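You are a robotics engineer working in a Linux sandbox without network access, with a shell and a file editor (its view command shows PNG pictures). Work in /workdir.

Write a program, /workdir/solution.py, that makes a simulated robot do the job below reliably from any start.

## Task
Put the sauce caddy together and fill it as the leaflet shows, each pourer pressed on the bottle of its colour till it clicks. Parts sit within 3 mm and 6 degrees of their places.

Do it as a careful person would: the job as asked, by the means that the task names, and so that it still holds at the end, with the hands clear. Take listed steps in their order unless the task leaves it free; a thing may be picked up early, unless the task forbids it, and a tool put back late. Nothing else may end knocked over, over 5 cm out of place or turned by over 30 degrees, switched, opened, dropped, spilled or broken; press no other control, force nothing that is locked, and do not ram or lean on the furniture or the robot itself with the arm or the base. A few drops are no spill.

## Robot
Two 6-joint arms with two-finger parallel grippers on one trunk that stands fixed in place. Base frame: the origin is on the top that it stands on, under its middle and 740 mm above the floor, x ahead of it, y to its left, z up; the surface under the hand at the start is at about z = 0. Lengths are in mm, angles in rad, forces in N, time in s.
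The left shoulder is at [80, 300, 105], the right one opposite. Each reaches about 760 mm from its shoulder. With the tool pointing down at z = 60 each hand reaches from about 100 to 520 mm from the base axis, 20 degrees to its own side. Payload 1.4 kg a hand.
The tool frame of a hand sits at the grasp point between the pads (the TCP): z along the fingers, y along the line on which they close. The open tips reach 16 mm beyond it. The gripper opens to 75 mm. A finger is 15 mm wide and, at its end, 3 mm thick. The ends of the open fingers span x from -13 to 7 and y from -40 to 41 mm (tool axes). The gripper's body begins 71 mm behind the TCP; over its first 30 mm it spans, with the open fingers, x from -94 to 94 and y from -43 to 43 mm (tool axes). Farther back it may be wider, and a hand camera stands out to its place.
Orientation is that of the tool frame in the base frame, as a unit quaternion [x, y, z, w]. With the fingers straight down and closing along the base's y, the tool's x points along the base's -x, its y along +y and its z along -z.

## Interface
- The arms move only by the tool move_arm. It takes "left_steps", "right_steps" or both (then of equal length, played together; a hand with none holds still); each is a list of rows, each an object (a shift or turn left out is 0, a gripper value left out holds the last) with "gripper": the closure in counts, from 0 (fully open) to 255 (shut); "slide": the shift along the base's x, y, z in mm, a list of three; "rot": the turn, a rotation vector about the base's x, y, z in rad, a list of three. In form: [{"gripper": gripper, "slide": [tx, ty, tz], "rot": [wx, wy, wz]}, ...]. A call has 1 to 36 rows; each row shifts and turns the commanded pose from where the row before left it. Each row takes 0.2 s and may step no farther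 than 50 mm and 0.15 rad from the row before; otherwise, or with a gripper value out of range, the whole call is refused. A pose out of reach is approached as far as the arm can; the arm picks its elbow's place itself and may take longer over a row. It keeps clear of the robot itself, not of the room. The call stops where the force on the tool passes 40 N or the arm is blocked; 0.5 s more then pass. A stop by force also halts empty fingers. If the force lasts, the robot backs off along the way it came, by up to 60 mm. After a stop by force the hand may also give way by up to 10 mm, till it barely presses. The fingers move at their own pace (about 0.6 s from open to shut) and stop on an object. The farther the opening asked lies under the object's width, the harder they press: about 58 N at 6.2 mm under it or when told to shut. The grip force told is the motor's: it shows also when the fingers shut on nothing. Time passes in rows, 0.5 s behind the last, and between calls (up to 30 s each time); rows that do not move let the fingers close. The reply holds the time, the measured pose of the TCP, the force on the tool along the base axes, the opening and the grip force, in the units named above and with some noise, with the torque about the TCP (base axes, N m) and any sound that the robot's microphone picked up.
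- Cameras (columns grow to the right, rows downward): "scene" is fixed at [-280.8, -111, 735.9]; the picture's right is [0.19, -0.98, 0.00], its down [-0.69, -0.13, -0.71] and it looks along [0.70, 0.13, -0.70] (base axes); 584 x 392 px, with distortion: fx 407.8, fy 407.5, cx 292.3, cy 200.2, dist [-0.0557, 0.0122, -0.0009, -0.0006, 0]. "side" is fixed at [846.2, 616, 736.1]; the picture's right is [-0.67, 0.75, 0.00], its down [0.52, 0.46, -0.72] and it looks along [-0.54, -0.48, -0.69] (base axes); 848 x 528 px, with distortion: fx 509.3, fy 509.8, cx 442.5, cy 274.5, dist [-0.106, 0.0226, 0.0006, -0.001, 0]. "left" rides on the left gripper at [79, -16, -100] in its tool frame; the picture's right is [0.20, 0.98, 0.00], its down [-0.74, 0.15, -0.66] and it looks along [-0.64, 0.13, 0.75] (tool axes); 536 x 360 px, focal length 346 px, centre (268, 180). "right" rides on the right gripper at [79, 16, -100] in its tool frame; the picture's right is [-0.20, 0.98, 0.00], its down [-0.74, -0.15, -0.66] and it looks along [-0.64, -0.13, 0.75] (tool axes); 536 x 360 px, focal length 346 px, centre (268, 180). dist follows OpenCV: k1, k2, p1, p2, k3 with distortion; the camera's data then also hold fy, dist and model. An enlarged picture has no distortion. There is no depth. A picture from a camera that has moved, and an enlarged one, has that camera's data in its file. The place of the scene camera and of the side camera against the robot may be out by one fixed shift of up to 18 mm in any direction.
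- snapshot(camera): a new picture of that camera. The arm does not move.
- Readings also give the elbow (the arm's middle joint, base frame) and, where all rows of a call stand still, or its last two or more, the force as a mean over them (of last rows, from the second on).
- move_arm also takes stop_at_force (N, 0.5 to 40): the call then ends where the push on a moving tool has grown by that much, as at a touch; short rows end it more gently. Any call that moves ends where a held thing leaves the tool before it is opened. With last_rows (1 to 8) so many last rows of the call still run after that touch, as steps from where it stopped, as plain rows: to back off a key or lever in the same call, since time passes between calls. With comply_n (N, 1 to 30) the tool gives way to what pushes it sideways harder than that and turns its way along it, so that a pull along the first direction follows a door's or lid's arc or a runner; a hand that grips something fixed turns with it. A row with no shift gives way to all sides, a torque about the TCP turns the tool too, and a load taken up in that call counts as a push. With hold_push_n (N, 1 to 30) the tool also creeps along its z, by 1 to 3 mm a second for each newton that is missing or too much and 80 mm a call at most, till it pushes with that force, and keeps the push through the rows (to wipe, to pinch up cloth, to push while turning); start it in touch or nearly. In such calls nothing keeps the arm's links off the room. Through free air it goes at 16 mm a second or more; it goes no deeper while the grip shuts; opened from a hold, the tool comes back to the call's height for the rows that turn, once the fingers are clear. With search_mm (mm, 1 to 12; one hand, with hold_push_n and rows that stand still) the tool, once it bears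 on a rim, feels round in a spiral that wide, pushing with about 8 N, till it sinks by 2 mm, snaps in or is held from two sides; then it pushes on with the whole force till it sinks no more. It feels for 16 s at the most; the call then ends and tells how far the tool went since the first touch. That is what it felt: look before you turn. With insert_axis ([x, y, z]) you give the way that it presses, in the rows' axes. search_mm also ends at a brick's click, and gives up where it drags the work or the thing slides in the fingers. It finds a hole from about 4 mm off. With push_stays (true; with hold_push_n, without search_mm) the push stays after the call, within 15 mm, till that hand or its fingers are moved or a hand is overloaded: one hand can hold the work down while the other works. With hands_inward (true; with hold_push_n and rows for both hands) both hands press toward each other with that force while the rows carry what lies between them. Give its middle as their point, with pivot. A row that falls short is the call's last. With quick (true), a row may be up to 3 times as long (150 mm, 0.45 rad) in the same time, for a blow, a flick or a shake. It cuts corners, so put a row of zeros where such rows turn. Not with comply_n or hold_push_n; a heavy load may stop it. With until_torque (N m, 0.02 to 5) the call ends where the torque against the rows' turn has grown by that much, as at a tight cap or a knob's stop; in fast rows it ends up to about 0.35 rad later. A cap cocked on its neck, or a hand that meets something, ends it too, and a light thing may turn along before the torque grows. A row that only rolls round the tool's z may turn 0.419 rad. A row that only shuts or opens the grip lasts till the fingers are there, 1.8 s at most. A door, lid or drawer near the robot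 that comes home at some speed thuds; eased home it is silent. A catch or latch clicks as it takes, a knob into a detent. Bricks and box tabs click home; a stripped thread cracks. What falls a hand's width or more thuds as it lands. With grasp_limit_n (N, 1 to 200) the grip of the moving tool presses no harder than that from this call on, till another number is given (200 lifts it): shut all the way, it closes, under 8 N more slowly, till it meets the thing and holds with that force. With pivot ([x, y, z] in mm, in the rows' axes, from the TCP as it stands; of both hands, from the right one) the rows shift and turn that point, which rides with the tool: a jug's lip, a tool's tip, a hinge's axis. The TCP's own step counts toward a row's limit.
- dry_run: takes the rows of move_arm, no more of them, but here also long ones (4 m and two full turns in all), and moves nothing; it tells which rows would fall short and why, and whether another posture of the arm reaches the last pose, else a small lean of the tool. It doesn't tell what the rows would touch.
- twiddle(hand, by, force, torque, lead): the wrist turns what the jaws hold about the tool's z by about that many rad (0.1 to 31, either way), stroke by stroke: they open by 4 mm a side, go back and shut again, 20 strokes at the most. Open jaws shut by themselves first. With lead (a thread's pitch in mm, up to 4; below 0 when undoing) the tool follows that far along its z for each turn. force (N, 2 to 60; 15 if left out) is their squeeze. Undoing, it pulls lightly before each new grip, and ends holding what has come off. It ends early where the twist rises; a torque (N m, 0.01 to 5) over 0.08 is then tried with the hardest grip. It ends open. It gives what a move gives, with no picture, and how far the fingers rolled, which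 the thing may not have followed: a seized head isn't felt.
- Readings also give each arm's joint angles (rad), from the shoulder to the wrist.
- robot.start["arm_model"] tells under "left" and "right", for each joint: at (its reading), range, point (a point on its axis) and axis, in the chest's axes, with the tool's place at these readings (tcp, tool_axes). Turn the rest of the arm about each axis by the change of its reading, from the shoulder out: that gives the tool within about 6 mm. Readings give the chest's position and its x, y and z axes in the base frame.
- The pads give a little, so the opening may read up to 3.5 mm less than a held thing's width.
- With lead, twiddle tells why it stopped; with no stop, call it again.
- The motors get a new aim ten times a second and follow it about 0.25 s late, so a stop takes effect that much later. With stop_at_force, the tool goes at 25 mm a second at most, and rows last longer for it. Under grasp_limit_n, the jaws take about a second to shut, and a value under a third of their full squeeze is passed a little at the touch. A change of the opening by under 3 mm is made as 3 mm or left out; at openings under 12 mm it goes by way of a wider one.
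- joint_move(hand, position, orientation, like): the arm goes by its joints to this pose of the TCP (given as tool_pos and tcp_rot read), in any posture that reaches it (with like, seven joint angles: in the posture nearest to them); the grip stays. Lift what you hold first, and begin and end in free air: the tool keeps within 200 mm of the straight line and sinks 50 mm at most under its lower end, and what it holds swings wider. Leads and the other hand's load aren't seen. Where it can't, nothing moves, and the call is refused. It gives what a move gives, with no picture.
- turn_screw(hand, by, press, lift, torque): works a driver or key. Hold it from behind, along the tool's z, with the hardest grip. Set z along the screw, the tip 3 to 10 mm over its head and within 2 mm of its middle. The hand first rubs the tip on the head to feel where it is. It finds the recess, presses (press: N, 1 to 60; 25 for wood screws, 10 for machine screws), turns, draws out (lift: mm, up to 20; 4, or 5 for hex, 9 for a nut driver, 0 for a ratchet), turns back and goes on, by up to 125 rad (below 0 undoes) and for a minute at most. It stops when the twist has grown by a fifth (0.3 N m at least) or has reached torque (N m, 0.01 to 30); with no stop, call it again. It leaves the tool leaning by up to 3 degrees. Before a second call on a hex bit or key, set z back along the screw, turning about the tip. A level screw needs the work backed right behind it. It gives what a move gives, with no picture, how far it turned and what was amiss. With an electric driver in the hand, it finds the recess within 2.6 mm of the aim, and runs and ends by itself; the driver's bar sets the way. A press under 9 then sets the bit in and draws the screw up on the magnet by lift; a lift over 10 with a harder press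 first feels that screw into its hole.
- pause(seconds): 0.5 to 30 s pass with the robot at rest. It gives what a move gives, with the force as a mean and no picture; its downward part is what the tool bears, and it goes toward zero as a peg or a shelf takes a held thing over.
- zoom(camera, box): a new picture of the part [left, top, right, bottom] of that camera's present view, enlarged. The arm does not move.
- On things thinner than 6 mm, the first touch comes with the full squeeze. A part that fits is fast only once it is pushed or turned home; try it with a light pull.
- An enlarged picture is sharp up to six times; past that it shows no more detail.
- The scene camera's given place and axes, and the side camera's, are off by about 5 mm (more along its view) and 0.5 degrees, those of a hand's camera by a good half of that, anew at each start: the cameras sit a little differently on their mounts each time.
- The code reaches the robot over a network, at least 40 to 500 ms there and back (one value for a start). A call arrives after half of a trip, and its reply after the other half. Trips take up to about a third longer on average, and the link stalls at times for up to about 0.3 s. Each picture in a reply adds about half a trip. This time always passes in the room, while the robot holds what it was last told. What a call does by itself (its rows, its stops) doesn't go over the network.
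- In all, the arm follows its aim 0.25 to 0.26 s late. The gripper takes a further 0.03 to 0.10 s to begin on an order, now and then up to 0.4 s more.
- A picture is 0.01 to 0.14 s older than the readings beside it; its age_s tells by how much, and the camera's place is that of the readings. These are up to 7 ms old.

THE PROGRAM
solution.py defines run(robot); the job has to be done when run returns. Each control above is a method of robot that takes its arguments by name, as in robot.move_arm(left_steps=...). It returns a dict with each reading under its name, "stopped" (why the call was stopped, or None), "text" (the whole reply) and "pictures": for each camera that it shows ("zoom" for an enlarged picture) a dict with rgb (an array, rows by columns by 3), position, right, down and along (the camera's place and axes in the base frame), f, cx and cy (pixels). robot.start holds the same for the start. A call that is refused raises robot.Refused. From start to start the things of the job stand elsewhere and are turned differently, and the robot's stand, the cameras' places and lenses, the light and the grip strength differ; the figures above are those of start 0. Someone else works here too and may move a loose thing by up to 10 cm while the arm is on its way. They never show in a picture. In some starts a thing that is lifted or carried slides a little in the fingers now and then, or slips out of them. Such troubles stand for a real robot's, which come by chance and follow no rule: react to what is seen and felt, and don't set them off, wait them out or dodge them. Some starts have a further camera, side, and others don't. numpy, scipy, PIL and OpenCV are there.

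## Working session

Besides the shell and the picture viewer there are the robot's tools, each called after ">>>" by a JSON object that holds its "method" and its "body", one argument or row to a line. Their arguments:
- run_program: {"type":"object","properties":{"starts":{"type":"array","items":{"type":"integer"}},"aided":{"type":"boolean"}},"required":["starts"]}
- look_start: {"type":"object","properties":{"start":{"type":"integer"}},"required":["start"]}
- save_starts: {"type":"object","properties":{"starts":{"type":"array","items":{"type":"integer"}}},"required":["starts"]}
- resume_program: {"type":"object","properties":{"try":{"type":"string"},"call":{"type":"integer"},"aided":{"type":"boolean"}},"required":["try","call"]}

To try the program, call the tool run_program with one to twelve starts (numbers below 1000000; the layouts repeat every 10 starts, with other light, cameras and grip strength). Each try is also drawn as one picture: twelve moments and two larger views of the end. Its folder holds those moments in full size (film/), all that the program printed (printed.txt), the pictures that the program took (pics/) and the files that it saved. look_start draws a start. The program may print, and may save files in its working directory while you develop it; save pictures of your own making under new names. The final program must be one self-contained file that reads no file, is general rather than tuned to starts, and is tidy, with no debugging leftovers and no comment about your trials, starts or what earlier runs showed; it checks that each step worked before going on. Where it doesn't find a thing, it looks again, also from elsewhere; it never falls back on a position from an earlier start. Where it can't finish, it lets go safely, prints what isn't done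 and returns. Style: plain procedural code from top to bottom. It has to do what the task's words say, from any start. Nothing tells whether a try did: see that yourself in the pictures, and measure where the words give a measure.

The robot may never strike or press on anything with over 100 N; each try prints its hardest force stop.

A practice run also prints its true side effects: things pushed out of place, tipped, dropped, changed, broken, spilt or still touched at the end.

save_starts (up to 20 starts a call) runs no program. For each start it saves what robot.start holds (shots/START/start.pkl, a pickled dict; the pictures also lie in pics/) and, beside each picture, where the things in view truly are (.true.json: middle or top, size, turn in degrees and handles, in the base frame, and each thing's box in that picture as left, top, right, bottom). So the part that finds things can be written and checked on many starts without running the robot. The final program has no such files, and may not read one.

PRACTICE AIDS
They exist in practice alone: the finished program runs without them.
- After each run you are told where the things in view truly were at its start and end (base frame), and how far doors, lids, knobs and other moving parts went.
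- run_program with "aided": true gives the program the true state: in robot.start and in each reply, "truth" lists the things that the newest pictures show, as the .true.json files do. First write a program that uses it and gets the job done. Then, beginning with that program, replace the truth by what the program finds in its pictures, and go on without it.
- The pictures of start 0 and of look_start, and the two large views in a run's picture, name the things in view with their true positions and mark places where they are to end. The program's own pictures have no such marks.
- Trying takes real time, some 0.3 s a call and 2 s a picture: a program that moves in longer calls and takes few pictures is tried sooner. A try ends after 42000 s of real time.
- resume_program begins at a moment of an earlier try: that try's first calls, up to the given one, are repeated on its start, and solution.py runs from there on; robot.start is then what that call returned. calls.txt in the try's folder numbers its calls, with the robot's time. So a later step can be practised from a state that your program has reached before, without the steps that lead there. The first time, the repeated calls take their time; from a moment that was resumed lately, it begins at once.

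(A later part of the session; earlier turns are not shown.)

>>> {"method": "run_program", "body": {
  "starts": [72,78,56,61,63,70,73,75,77,79],
  "aided": true
}}

```text
start 72: the program ran to its end; ended at 13 s after 7 calls; force stops 0; side effects: none; picture: runs/023_start72/film.png
truly, at the start (base frame, mm): caddy middle [334.0, 119.0, 23.0], turned 121.0 degrees; divider middle [508.0, 488.0, 25.0], turned -153.0 degrees; divider middle [535.0, 435.0, 25.0], turned -153.0 degrees; handle board middle [562.0, 381.0, 80.0], turned -153.0 degrees; soy bottle middle [436.0, 13.0, 52.0], turned 124.0 degrees; vinegar bottle middle [53.0, -70.0, 52.0], turned -40.0 degrees; oil bottle middle [455.0, 277.0, 52.0], turned 172.0 degrees; chilli pot middle [246.0, 28.0, 39.0], turned 139.0 degrees; pepper shaker middle [178.0, -92.0, 39.0], turned 116.0 degrees; toothpick pot middle [255.0, 328.0, 35.0], turned 64.0 degrees; red pourer middle [158.0, -10.0, 15.0], turned -81.0 degrees; blue pourer middle [348.0, 323.0, 15.0], turned 151.0 degrees; yellow pourer middle [351.0, -93.0, 15.0], turned 53.0 degrees; leaflet middle [567.0, -70.0, 133.0], turned -137.0 degrees; divider holder middle [535.0, 435.0, 9.0], turned -153.0 degrees
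truly, at the end (base frame, mm): caddy middle [334.0, 119.0, 23.0], turned 121.0 degrees; divider middle [508.0, 488.0, 25.0], turned -153.0 degrees; divider middle [535.0, 435.0, 25.0], turned -153.0 degrees; handle board middle [562.0, 381.0, 80.0], turned -153.0 degrees; soy bottle middle [436.0, 13.0, 52.0], turned 124.0 degrees; vinegar bottle middle [53.0, -70.0, 52.0], turned -40.0 degrees; oil bottle middle [455.0, 277.0, 52.0], turned 172.0 degrees; chilli pot middle [246.0, 28.0, 39.0], turned 139.0 degrees; pepper shaker middle [178.0, -92.0, 39.0], turned 116.0 degrees; toothpick pot middle [255.0, 328.0, 35.0], turned 64.0 degrees; red pourer middle [158.0, -10.0, 15.0], turned -81.0 degrees; blue pourer middle [348.0, 323.0, 15.0], turned 151.0 degrees; yellow pourer middle [351.0, -93.0, 15.0], turned 53.0 degrees
~~~
ValueError: operands could not be broadcast together with shapes (17125,3) (17125,0)

start 78: the program ran to its end; ended at 12 s after 7 calls; force stops 0; side effects: none; picture: runs/023_start78/film.png
truly, at the start (base frame, mm): caddy middle [293.0, 331.0, 23.0], turned -14.0 degrees; divider middle [566.0, 444.0, 25.0], turned -139.0 degrees; divider middle [605.0, 399.0, 25.0], turned -139.0 degrees; handle board middle [645.0, 354.0, 80.0], turned -139.0 degrees; soy bottle middle [185.0, -228.0, 52.0], turned 48.0 degrees; vinegar bottle middle [400.0, -38.0, 52.0], turned -152.0 degrees; oil bottle middle [390.0, 84.0, 52.0], turned -141.0 degrees; chilli pot middle [241.0, 0.0, 39.0], turned 52.0 degrees; pepper shaker middle [446.0, 29.0, 39.0], turned 134.0 degrees; toothpick pot middle [470.0, 131.0, 35.0], turned -105.0 degrees; red pourer middle [170.0, 98.0, 15.0], turned -116.0 degrees; blue pourer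 middle [345.0, -130.0, 15.0], turned 115.0 degrees; yellow pourer middle [268.0, 137.0, 15.0], turned 103.0 degrees; divider holder middle [605.0, 399.0, 9.0], turned -139.0 degrees; leaflet middle [584.0, -125.0, 133.0], turned -136.0 degrees
truly, at the end (base frame, mm): caddy middle [293.0, 331.0, 23.0], turned -14.0 degrees; divider middle [566.0, 444.0, 25.0], turned -139.0 degrees; divider middle [605.0, 399.0, 25.0], turned -139.0 degrees; handle board middle [645.0, 354.0, 80.0], turned -139.0 degrees; soy bottle middle [185.0, -228.0, 52.0], turned 48.0 degrees; vinegar bottle middle [400.0, -38.0, 52.0], turned -152.0 degrees; oil bottle middle [390.0, 84.0, 52.0], turned -141.0 degrees; chilli pot middle [241.0, 0.0, 39.0], turned 52.0 degrees; pepper shaker middle [446.0, 29.0, 39.0], turned 134.0 degrees; toothpick pot middle [470.0, 131.0, 35.0], turned -105.0 degrees; red pourer middle [170.0, 98.0, 15.0], turned -116.0 degrees; blue pourer middle [345.0, -130.0, 15.0], turned 115.0 degrees; yellow pourer middle [268.0, 137.0, 15.0], turned 103.0 degrees
~~~
ValueError: operands could not be broadcast together with shapes (17125,3) (17125,0)

start 56: the program ran to its end; ended at 11 s after 7 calls; force stops 0; side effects: none; picture: runs/023_start56/film.png
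truly, at the start (base frame, mm): caddy middle [455.0, 135.0, 23.0], turned 41.0 degrees; divider middle [491.0, 481.0, 25.0], turned -146.0 degrees; divider middle [525.0, 431.0, 25.0], turned -146.0 degrees; handle board middle [558.0, 381.0, 80.0], turned -146.0 degrees; soy bottle middle [146.0, 165.0, 52.0], turned -23.0 degrees; vinegar bottle middle [348.0, -230.0, 52.0], turned 59.0 degrees; oil bottle middle [172.0, -4.0, 52.0], turned 85.0 degrees; chilli pot middle [211.0, 58.0, 39.0], turned 53.0 degrees; pepper shaker middle [380.0, 323.0, 39.0], turned 126.0 degrees; toothpick pot middle [455.0, -185.0, 35.0], turned 93.0 degrees; red pourer middle [66.0, 147.0, 15.0], turned -40.0 degrees; blue pourer middle [345.0, 28.0, 15.0], turned -77.0 degrees; yellow pourer middle [420.0, -123.0, 15.0], turned 139.0 degrees; divider holder middle [525.0, 431.0, 9.0], turned -146.0 degrees; leaflet middle [689.0, -2.0, 133.0], turned -143.0 degrees
truly, at the end (base frame, mm): caddy middle [455.0, 135.0, 23.0], turned 41.0 degrees; divider middle [491.0, 481.0, 25.0], turned -146.0 degrees; divider middle [525.0, 431.0, 25.0], turned -146.0 degrees; handle board middle [558.0, 381.0, 80.0], turned -146.0 degrees; soy bottle middle [146.0, 165.0, 52.0], turned -23.0 degrees; vinegar bottle middle [348.0, -230.0, 52.0], turned 59.0 degrees; oil bottle middle [172.0, -4.0, 52.0], turned 85.0 degrees; chilli pot middle [211.0, 58.0, 39.0], turned 53.0 degrees; pepper shaker middle [380.0, 323.0, 39.0], turned 126.0 degrees; toothpick pot middle [455.0, -185.0, 35.0], turned 93.0 degrees; red pourer middle [66.0, 147.0, 15.0], turned -40.0 degrees; blue pourer middle [345.0, 28.0, 15.0], turned -77.0 degrees; yellow pourer middle [420.0, -123.0, 15.0], turned 139.0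 degrees
~~~
ValueError: operands could not be broadcast together with shapes (17125,3) (17125,0)

start 61: the program ran to its end; ended at 12 s after 7 calls; force stops 0; side effects: none; picture: runs/023_start61/film.png
truly, at the start (base frame, mm): caddy middle [453.0, -60.0, 23.0], turned 30.0 degrees; divider middle [747.0, -49.0, 25.0], turned 166.0 degrees; divider middle [732.0, -108.0, 25.0], turned 166.0 degrees; handle board middle [717.0, -166.0, 80.0], turned 166.0 degrees; soy bottle middle [89.0, -8.0, 52.0], turned -177.0 degrees; vinegar bottle middle [249.0, 49.0, 52.0], turned -118.0 degrees; oil bottle middle [201.0, -106.0, 52.0], turned -159.0 degrees; chilli pot middle [273.0, -204.0, 39.0], turned -128.0 degrees; pepper shaker middle [365.0, 96.0, 39.0], turned 12.0 degrees; toothpick pot middle [71.0, -101.0, 35.0], turned -26.0 degrees; red pourer middle [272.0, 159.0, 15.0], turned 152.0 degrees; blue pourer middle [544.0, 77.0, 15.0], turned 118.0 degrees; yellow pourer middle [272.0, -36.0, 15.0], turned 123.0 degrees; leaflet middle [514.0, -360.0, 133.0], turned -178.0 degrees; divider holder middle [732.0, -108.0, 9.0], turned 166.0 degrees
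truly, at the end (base frame, mm): caddy middle [453.0, -60.0, 23.0], turned 30.0 degrees; divider middle [747.0, -49.0, 25.0], turned 166.0 degrees; divider middle [732.0, -108.0, 25.0], turned 166.0 degrees; handle board middle [717.0, -166.0, 80.0], turned 166.0 degrees; soy bottle middle [89.0, -8.0, 52.0], turned -177.0 degrees; vinegar bottle middle [249.0, 49.0, 52.0], turned -118.0 degrees; oil bottle middle [201.0, -106.0, 52.0], turned -159.0 degrees; chilli pot middle [273.0, -204.0, 39.0], turned -128.0 degrees; pepper shaker middle [365.0, 96.0, 39.0], turned 12.0 degrees; toothpick pot middle [71.0, -101.0, 35.0], turned -26.0 degrees; red pourer middle [272.0, 159.0, 15.0], turned 152.0 degrees; blue pourer middle [544.0, 77.0, 15.0], turned 118.0 degrees; yellow pourer middle [272.0, -36.0, 15.0], turned 123.0 degrees
~~~
ValueError: operands could not be broadcast together with shapes (17125,3) (17125,0)

start 63: the program ran to its end; ended at 11 s after 7 calls; force stops 0; side effects: none; picture: runs/023_start63/film.png
truly, at the start (base frame, mm): caddy middle [437.0, 26.0, 23.0], turned -89.0 degrees; divider middle [715.0, 93.0, 25.0], turned 166.0 degrees; divider middle [701.0, 34.0, 25.0], turned 166.0 degrees; handle board middle [686.0, -24.0, 80.0], turned 166.0 degrees; soy bottle middle [306.0, -21.0, 52.0], turned 30.0 degrees; vinegar bottle middle [316.0, 73.0, 52.0], turned 111.0 degrees; oil bottle middle [211.0, -113.0, 52.0], turned -89.0 degrees; chilli pot middle [384.0, 201.0, 39.0], turned -35.0 degrees; pepper shaker middle [232.0, 119.0, 39.0], turned -113.0 degrees; toothpick pot middle [21.0, -151.0, 35.0], turned -124.0 degrees; red pourer middle [1.0, 92.0, 15.0], turned -65.0 degrees; blue pourer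 middle [160.0, 131.0, 15.0], turned 91.0 degrees; yellow pourer middle [185.0, 4.0, 15.0], turned -152.0 degrees; leaflet middle [354.0, -351.0, 133.0], turned -174.0 degrees; divider holder middle [701.0, 34.0, 9.0], turned 166.0 degrees
truly, at the end (base frame, mm): caddy middle [437.0, 26.0, 23.0], turned -89.0 degrees; divider middle [715.0, 93.0, 25.0], turned 166.0 degrees; divider middle [701.0, 34.0, 25.0], turned 166.0 degrees; handle board middle [686.0, -24.0, 80.0], turned 166.0 degrees; soy bottle middle [306.0, -21.0, 52.0], turned 30.0 degrees; vinegar bottle middle [316.0, 73.0, 52.0], turned 111.0 degrees; oil bottle middle [211.0, -113.0, 52.0], turned -89.0 degrees; chilli pot middle [384.0, 201.0, 39.0], turned -35.0 degrees; pepper shaker middle [232.0, 119.0, 39.0], turned -113.0 degrees; toothpick pot middle [21.0, -151.0, 35.0], turned -124.0 degrees; red pourer middle [1.0, 92.0, 15.0], turned -65.0 degrees; blue pourer middle [160.0, 131.0, 15.0], turned 91.0 degrees; yellow pourer middle [185.0, 4.0, 15.0], turned -152.0 degrees; leaflet middle [354.0, -351.0, 133.0], turned -174.0 degrees
~~~
ValueError: operands could not be broadcast together with shapes (17125,3) (17125,0)

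start 70: the program ran to its end; ended at 10 s after 6 calls; force stops 0; side effects: none; picture: runs/023_start70/film.png
truly, at the start (base frame, mm): caddy middle [515.0, 100.0, 23.0], turned 48.0 degrees; divider middle [514.0, 443.0, 25.0], turned -157.0 degrees; divider middle [537.0, 388.0, 25.0], turned -157.0 degrees; handle board middle [560.0, 333.0, 80.0], turned -157.0 degrees; soy bottle middle [426.0, -61.0, 52.0], turned 59.0 degrees; vinegar bottle middle [196.0, -35.0, 52.0], turned 80.0 degrees; oil bottle middle [136.0, -142.0, 52.0], turned -58.0 degrees; chilli pot middle [23.0, 153.0, 39.0], turned -118.0 degrees; pepper shaker middle [165.0, 55.0, 39.0], turned -43.0 degrees; toothpick pot middle [301.0, 27.0, 35.0], turned -32.0 degrees; red pourer middle [290.0, 288.0, 15.0], turned -61.0 degrees; blue pourer middle [153.0, 206.0, 15.0], turned -45.0 degrees; yellow pourer middle [342.0, -16.0, 15.0], turned -40.0 degrees; divider holder middle [537.0, 388.0, 9.0], turned -157.0 degrees; leaflet middle [610.0, -106.0, 133.0], turned -135.0 degrees
truly, at the end (base frame, mm): caddy middle [515.0, 100.0, 23.0], turned 48.0 degrees; divider middle [514.0, 443.0, 25.0], turned -157.0 degrees; divider middle [537.0, 388.0, 25.0], turned -157.0 degrees; handle board middle [560.0, 333.0, 80.0], turned -157.0 degrees; soy bottle middle [426.0, -61.0, 52.0], turned 59.0 degrees; vinegar bottle middle [196.0, -35.0, 52.0], turned 80.0 degrees; oil bottle middle [136.0, -142.0, 52.0], turned -58.0 degrees; chilli pot middle [23.0, 153.0, 39.0], turned -118.0 degrees; pepper shaker middle [165.0, 55.0, 39.0], turned -43.0 degrees; toothpick pot middle [301.0, 27.0, 35.0], turned -32.0 degrees; red pourer middle [290.0, 288.0,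 15.0], turned -61.0 degrees; blue pourer middle [153.0, 206.0, 15.0], turned -45.0 degrees; yellow pourer middle [342.0, -16.0, 15.0], turned -40.0 degrees
~~~
ValueError: operands could not be broadcast together with shapes (17125,3) (17125,0)

start 73: the program ran to its end; ended at 11 s after 6 calls; force stops 0; side effects: none; picture: runs/023_start73/film.png
truly, at the start (base frame, mm): caddy middle [437.0, 26.0, 23.0], turned -89.0 degrees; divider middle [715.0, 93.0, 25.0], turned 166.0 degrees; divider middle [701.0, 34.0, 25.0], turned 166.0 degrees; handle board middle [686.0, -24.0, 80.0], turned 166.0 degrees; soy bottle middle [306.0, -21.0, 52.0], turned 30.0 degrees; vinegar bottle middle [316.0, 73.0, 52.0], turned 111.0 degrees; oil bottle middle [211.0, -113.0, 52.0], turned -89.0 degrees; chilli pot middle [384.0, 201.0, 39.0], turned -35.0 degrees; pepper shaker middle [232.0, 119.0, 39.0], turned -113.0 degrees; toothpick pot middle [21.0, -151.0, 35.0], turned -124.0 degrees; red pourer middle [1.0, 92.0, 15.0], turned -65.0 degrees; blue pourer middle [160.0, 131.0, 15.0], turned 91.0 degrees; yellow pourer middle [185.0, 4.0, 15.0], turned -152.0 degrees; leaflet middle [354.0, -351.0, 133.0], turned -174.0 degrees; divider holder middle [701.0, 34.0, 9.0], turned 166.0 degrees
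truly, at the end (base frame, mm): caddy middle [437.0, 26.0, 23.0], turned -89.0 degrees; divider middle [715.0, 93.0, 25.0], turned 166.0 degrees; divider middle [701.0, 34.0, 25.0], turned 166.0 degrees; handle board middle [686.0, -24.0, 80.0], turned 166.0 degrees; soy bottle middle [306.0, -21.0, 52.0], turned 30.0 degrees; vinegar bottle middle [316.0, 73.0, 52.0], turned 111.0 degrees; oil bottle middle [211.0, -113.0, 52.0], turned -89.0 degrees; chilli pot middle [384.0, 201.0, 39.0], turned -35.0 degrees; pepper shaker middle [232.0, 119.0, 39.0], turned -113.0 degrees; toothpick pot middle [21.0, -151.0, 35.0], turned -124.0 degrees; red pourer middle [1.0, 92.0, 15.0], turned -65.0 degrees; blue pourer middle [160.0, 131.0, 15.0], turned 91.0 degrees; yellow pourer middle [185.0, 4.0, 15.0], turned -152.0 degrees; leaflet middle [354.0, -351.0, 133.0], turned -174.0 degrees
~~~
ValueError: operands could not be broadcast together with shapes (17125,3) (17125,0)

start 75: the program ran to its end; ended at 12 s after 6 calls; force stops 0; side effects: none; picture: runs/023_start75/film.png
truly, at the start (base frame, mm): caddy middle [428.0, 27.0, 23.0], turned -177.0 degrees; divider middle [640.0, 167.0, 25.0], turned -158.0 degrees; divider middle [662.0, 112.0, 25.0], turned -158.0 degrees; handle board middle [685.0, 56.0, 80.0], turned -158.0 degrees; soy bottle middle [289.0, -153.0, 52.0], turned -91.0 degrees; vinegar bottle middle [190.0, -256.0, 52.0], turned 95.0 degrees; oil bottle middle [201.0, -113.0, 52.0], turned 130.0 degrees; chilli pot middle [235.0, 41.0, 39.0], turned -162.0 degrees; pepper shaker middle [88.0, 87.0, 39.0], turned -136.0 degrees; toothpick pot middle [283.0, -57.0, 35.0], turned -60.0 degrees; red pourer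 middle [316.0, 301.0, 15.0], turned 126.0 degrees; blue pourer middle [410.0, 210.0, 15.0], turned -11.0 degrees; yellow pourer middle [204.0, -50.0, 15.0], turned 98.0 degrees; leaflet middle [567.0, -286.0, 133.0], turned -172.0 degrees; divider holder middle [662.0, 112.0, 9.0], turned -158.0 degrees
truly, at the end (base frame, mm): caddy middle [428.0, 27.0, 23.0], turned -177.0 degrees; divider middle [640.0, 167.0, 25.0], turned -158.0 degrees; divider middle [662.0, 112.0, 25.0], turned -158.0 degrees; handle board middle [685.0, 56.0, 80.0], turned -158.0 degrees; soy bottle middle [289.0, -153.0, 52.0], turned -91.0 degrees; vinegar bottle middle [190.0, -256.0, 52.0], turned 95.0 degrees; oil bottle middle [201.0, -113.0, 52.0], turned 130.0 degrees; chilli pot middle [235.0, 41.0, 39.0], turned -162.0 degrees; pepper shaker middle [88.0, 87.0, 39.0], turned -136.0 degrees; toothpick pot middle [283.0, -57.0, 35.0], turned -60.0 degrees; red pourer middle [316.0, 301.0, 15.0], turned 126.0 degrees; blue pourer middle [410.0, 210.0, 15.0], turned -11.0 degrees; yellow pourer middle [204.0, -50.0, 15.0], turned 98.0 degrees
~~~
ValueError: operands could not be broadcast together with shapes (17125,3) (17125,0)

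start 77: the program ran to its end; ended at 12 s after 6 calls; force stops 0; side effects: none; picture: runs/023_start77/film.png
truly, at the start (base frame, mm): caddy middle [401.0, -17.0, 23.0], turned 173.0 degrees; divider middle [725.0, 81.0, 25.0], turned 173.0 degrees; divider middle [717.0, 22.0, 25.0], turned 173.0 degrees; handle board middle [710.0, -38.0, 80.0], turned 173.0 degrees; soy bottle middle [575.0, -59.0, 52.0], turned -152.0 degrees; vinegar bottle middle [-64.0, -125.0, 52.0], turned -42.0 degrees; oil bottle middle [348.0, 111.0, 52.0], turned 15.0 degrees; chilli pot middle [181.0, -169.0, 39.0], turned -90.0 degrees; pepper shaker middle [117.0, -83.0, 39.0], turned -52.0 degrees; toothpick pot middle [204.0, 13.0, 35.0], turned -160.0 degrees; red pourer middle [53.0, 99.0, 15.0], turned 154.0 degrees; blue pourer middle [371.0, -143.0, 15.0], turned -154.0 degrees; yellow pourer middle [357.0, 223.0, 15.0], turned -7.0 degrees; leaflet middle [428.0, -353.0, 133.0], turned 178.0 degrees; divider holder middle [717.0, 22.0, 9.0], turned 173.0 degrees; steamer lid middle [900.0, -353.0, 89.0], turned 174.0 degrees
truly, at the end (base frame, mm): caddy middle [401.0, -17.0, 23.0], turned 173.0 degrees; divider middle [725.0, 81.0, 25.0], turned 173.0 degrees; divider middle [717.0, 22.0, 25.0], turned 173.0 degrees; handle board middle [710.0, -38.0, 80.0], turned 173.0 degrees; soy bottle middle [575.0, -59.0, 52.0], turned -152.0 degrees; vinegar bottle middle [-64.0, -125.0, 52.0], turned -42.0 degrees; oil bottle middle [348.0, 111.0, 52.0], turned 15.0 degrees; chilli pot middle [181.0, -169.0, 39.0], turned -90.0 degrees; pepper shaker middle [117.0, -83.0, 39.0], turned -52.0 degrees; toothpick pot middle [204.0, 13.0, 35.0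], turned -160.0 degrees; red pourer middle [53.0, 99.0, 15.0], turned 154.0 degrees; blue pourer middle [371.0, -143.0, 15.0], turned -154.0 degrees; yellow pourer middle [357.0, 223.0, 15.0], turned -7.0 degrees; leaflet middle [428.0, -353.0, 133.0], turned 178.0 degrees
~~~
ValueError: operands could not be broadcast together with shapes (17125,3) (17125,0)

start 79: the program ran to its end; ended at 13 s after 7 calls; force stops 0; side effects: none; picture: runs/023_start79/film.png
truly, at the start (base frame, mm): caddy middle [360.0, 129.0, 23.0], turned -56.0 degrees; divider middle [573.0, -75.0, 25.0], turned 172.0 degrees; divider middle [564.0, -134.0, 25.0], turned 172.0 degrees; handle board middle [556.0, -194.0, 80.0], turned 172.0 degrees; soy bottle middle [247.0, -195.0, 52.0], turned -156.0 degrees; vinegar bottle middle [65.0, -136.0, 52.0], turned -40.0 degrees; oil bottle middle [261.0, -118.0, 52.0], turned 24.0 degrees; chilli pot middle [-17.0, -217.0, 39.0], turned -143.0 degrees; pepper shaker middle [161.0, -56.0, 39.0], turned -10.0 degrees; toothpick pot middle [359.0, -107.0, 35.0], turned 80.0 degrees; red pourer middle [190.0, 109.0, 15.0], turned 178.0 degrees; blue pourer middle [143.0, 215.0, 15.0], turned -14.0 degrees; yellow pourer middle [294.0, -56.0, 15.0], turned 6.0 degrees; leaflet middle [352.0, -403.0, 133.0], turned 177.0 degrees; divider holder middle [564.0, -134.0, 9.0], turned 172.0 degrees
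truly, at the end (base frame, mm): caddy middle [360.0, 129.0, 23.0], turned -56.0 degrees; divider middle [573.0, -75.0, 25.0], turned 172.0 degrees; divider middle [564.0, -134.0, 25.0], turned 172.0 degrees; handle board middle [556.0, -194.0, 80.0], turned 172.0 degrees; soy bottle middle [247.0, -195.0, 52.0], turned -156.0 degrees; vinegar bottle middle [65.0, -136.0, 52.0], turned -40.0 degrees; oil bottle middle [261.0, -118.0, 52.0], turned 24.0 degrees; chilli pot middle [-17.0, -217.0, 39.0], turned -143.0 degrees; pepper shaker middle [161.0, -56.0, 39.0], turned -10.0 degrees; toothpick pot middle [359.0, -107.0, 35.0], turned 80.0 degrees; red pourer middle [190.0, 109.0, 15.0], turned 178.0 degrees; blue pourer middle [143.0, 215.0, 15.0], turned -14.0 degrees; yellow pourer middle [294.0, -56.0, 15.0], turned 6.0 degrees; leaflet middle [352.0, -403.0, 133.0], turned 177.0 degrees
~~~
ValueError: operands could not be broadcast together with shapes (17125,3) (17125,0)
```

```bash
cd /workdir && ls -la src && wc -l src/*.py && cat build.sh
```

```text
total 164
drwxr-xr-x  2 agent agent  4096 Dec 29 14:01 .
drwxr-xr-x 11 agent agent  4096 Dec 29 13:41 ..
-rw-r--r--  1 agent agent  4259 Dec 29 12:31 a_head.py
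-rw-r--r--  1 agent agent 10051 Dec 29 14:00 b_things.py
-rw-r--r--  1 agent agent  4495 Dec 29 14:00 c_arms.py
-rw-r--r--  1 agent agent  6841 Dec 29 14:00 d_belief.py
-rw-r--r--  1 agent agent  7424 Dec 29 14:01 dbg.py
-rw-r--r--  1 agent agent 23269 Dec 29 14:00 e_vision.py
-rw-r--r--  1 agent agent  2131 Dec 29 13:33 extra_body.py
-rw-r--r--  1 agent agent  1598 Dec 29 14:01 extra_drop.py
-rw-r--r--  1 agent agent  1375 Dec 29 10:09 extra_models.py
-rw-r--r--  1 agent agent  2224 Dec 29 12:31 extra_peck.py
-rw-r--r--  1 agent agent   256 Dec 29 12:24 extra_probe.py
-rw-r--r--  1 agent agent  1253 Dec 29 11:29 extra_servo.py
-rw-r--r--  1 agent agent 14627 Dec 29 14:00 f_motion.py
-rw-r--r--  1 agent agent  5624 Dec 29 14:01 g_survey.py
-rw-r--r--  1 agent agent 13303 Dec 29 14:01 h_plan.py
-rw-r--r--  1 agent agent 12653 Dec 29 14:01 i_skills.py
-rw-r--r--  1 agent agent  6460 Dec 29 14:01 z_run.py
   136 src/a_head.py
   173 src/b_things.py
    78 src/c_arms.py
   180 src/d_belief.py
   109 src/dbg.py
   449 src/e_vision.py
    43 src/extra_body.py
    27 src/extra_drop.py
    19 src/extra_models.py
    32 src/extra_peck.py
     6 src/extra_probe.py
    31 src/extra_servo.py
   303 src/f_motion.py
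   129 src/g_survey.py
   272 src/h_plan.py
   269 src/i_skills.py
   168 src/z_run.py
  2424 total
#!/bin/bash
# build.sh [dbg] [extra file]
cd /workdir/src
if [ "$1" = dbg ]; then cat [a-z]_*.py $2 dbg.py > ../solution.py; else cat [a-z]_*.py > ../solution.py; fi
cat [a-z]_*.py > ../dev/lib.py
python3 -m py_compile ../solution.py
```

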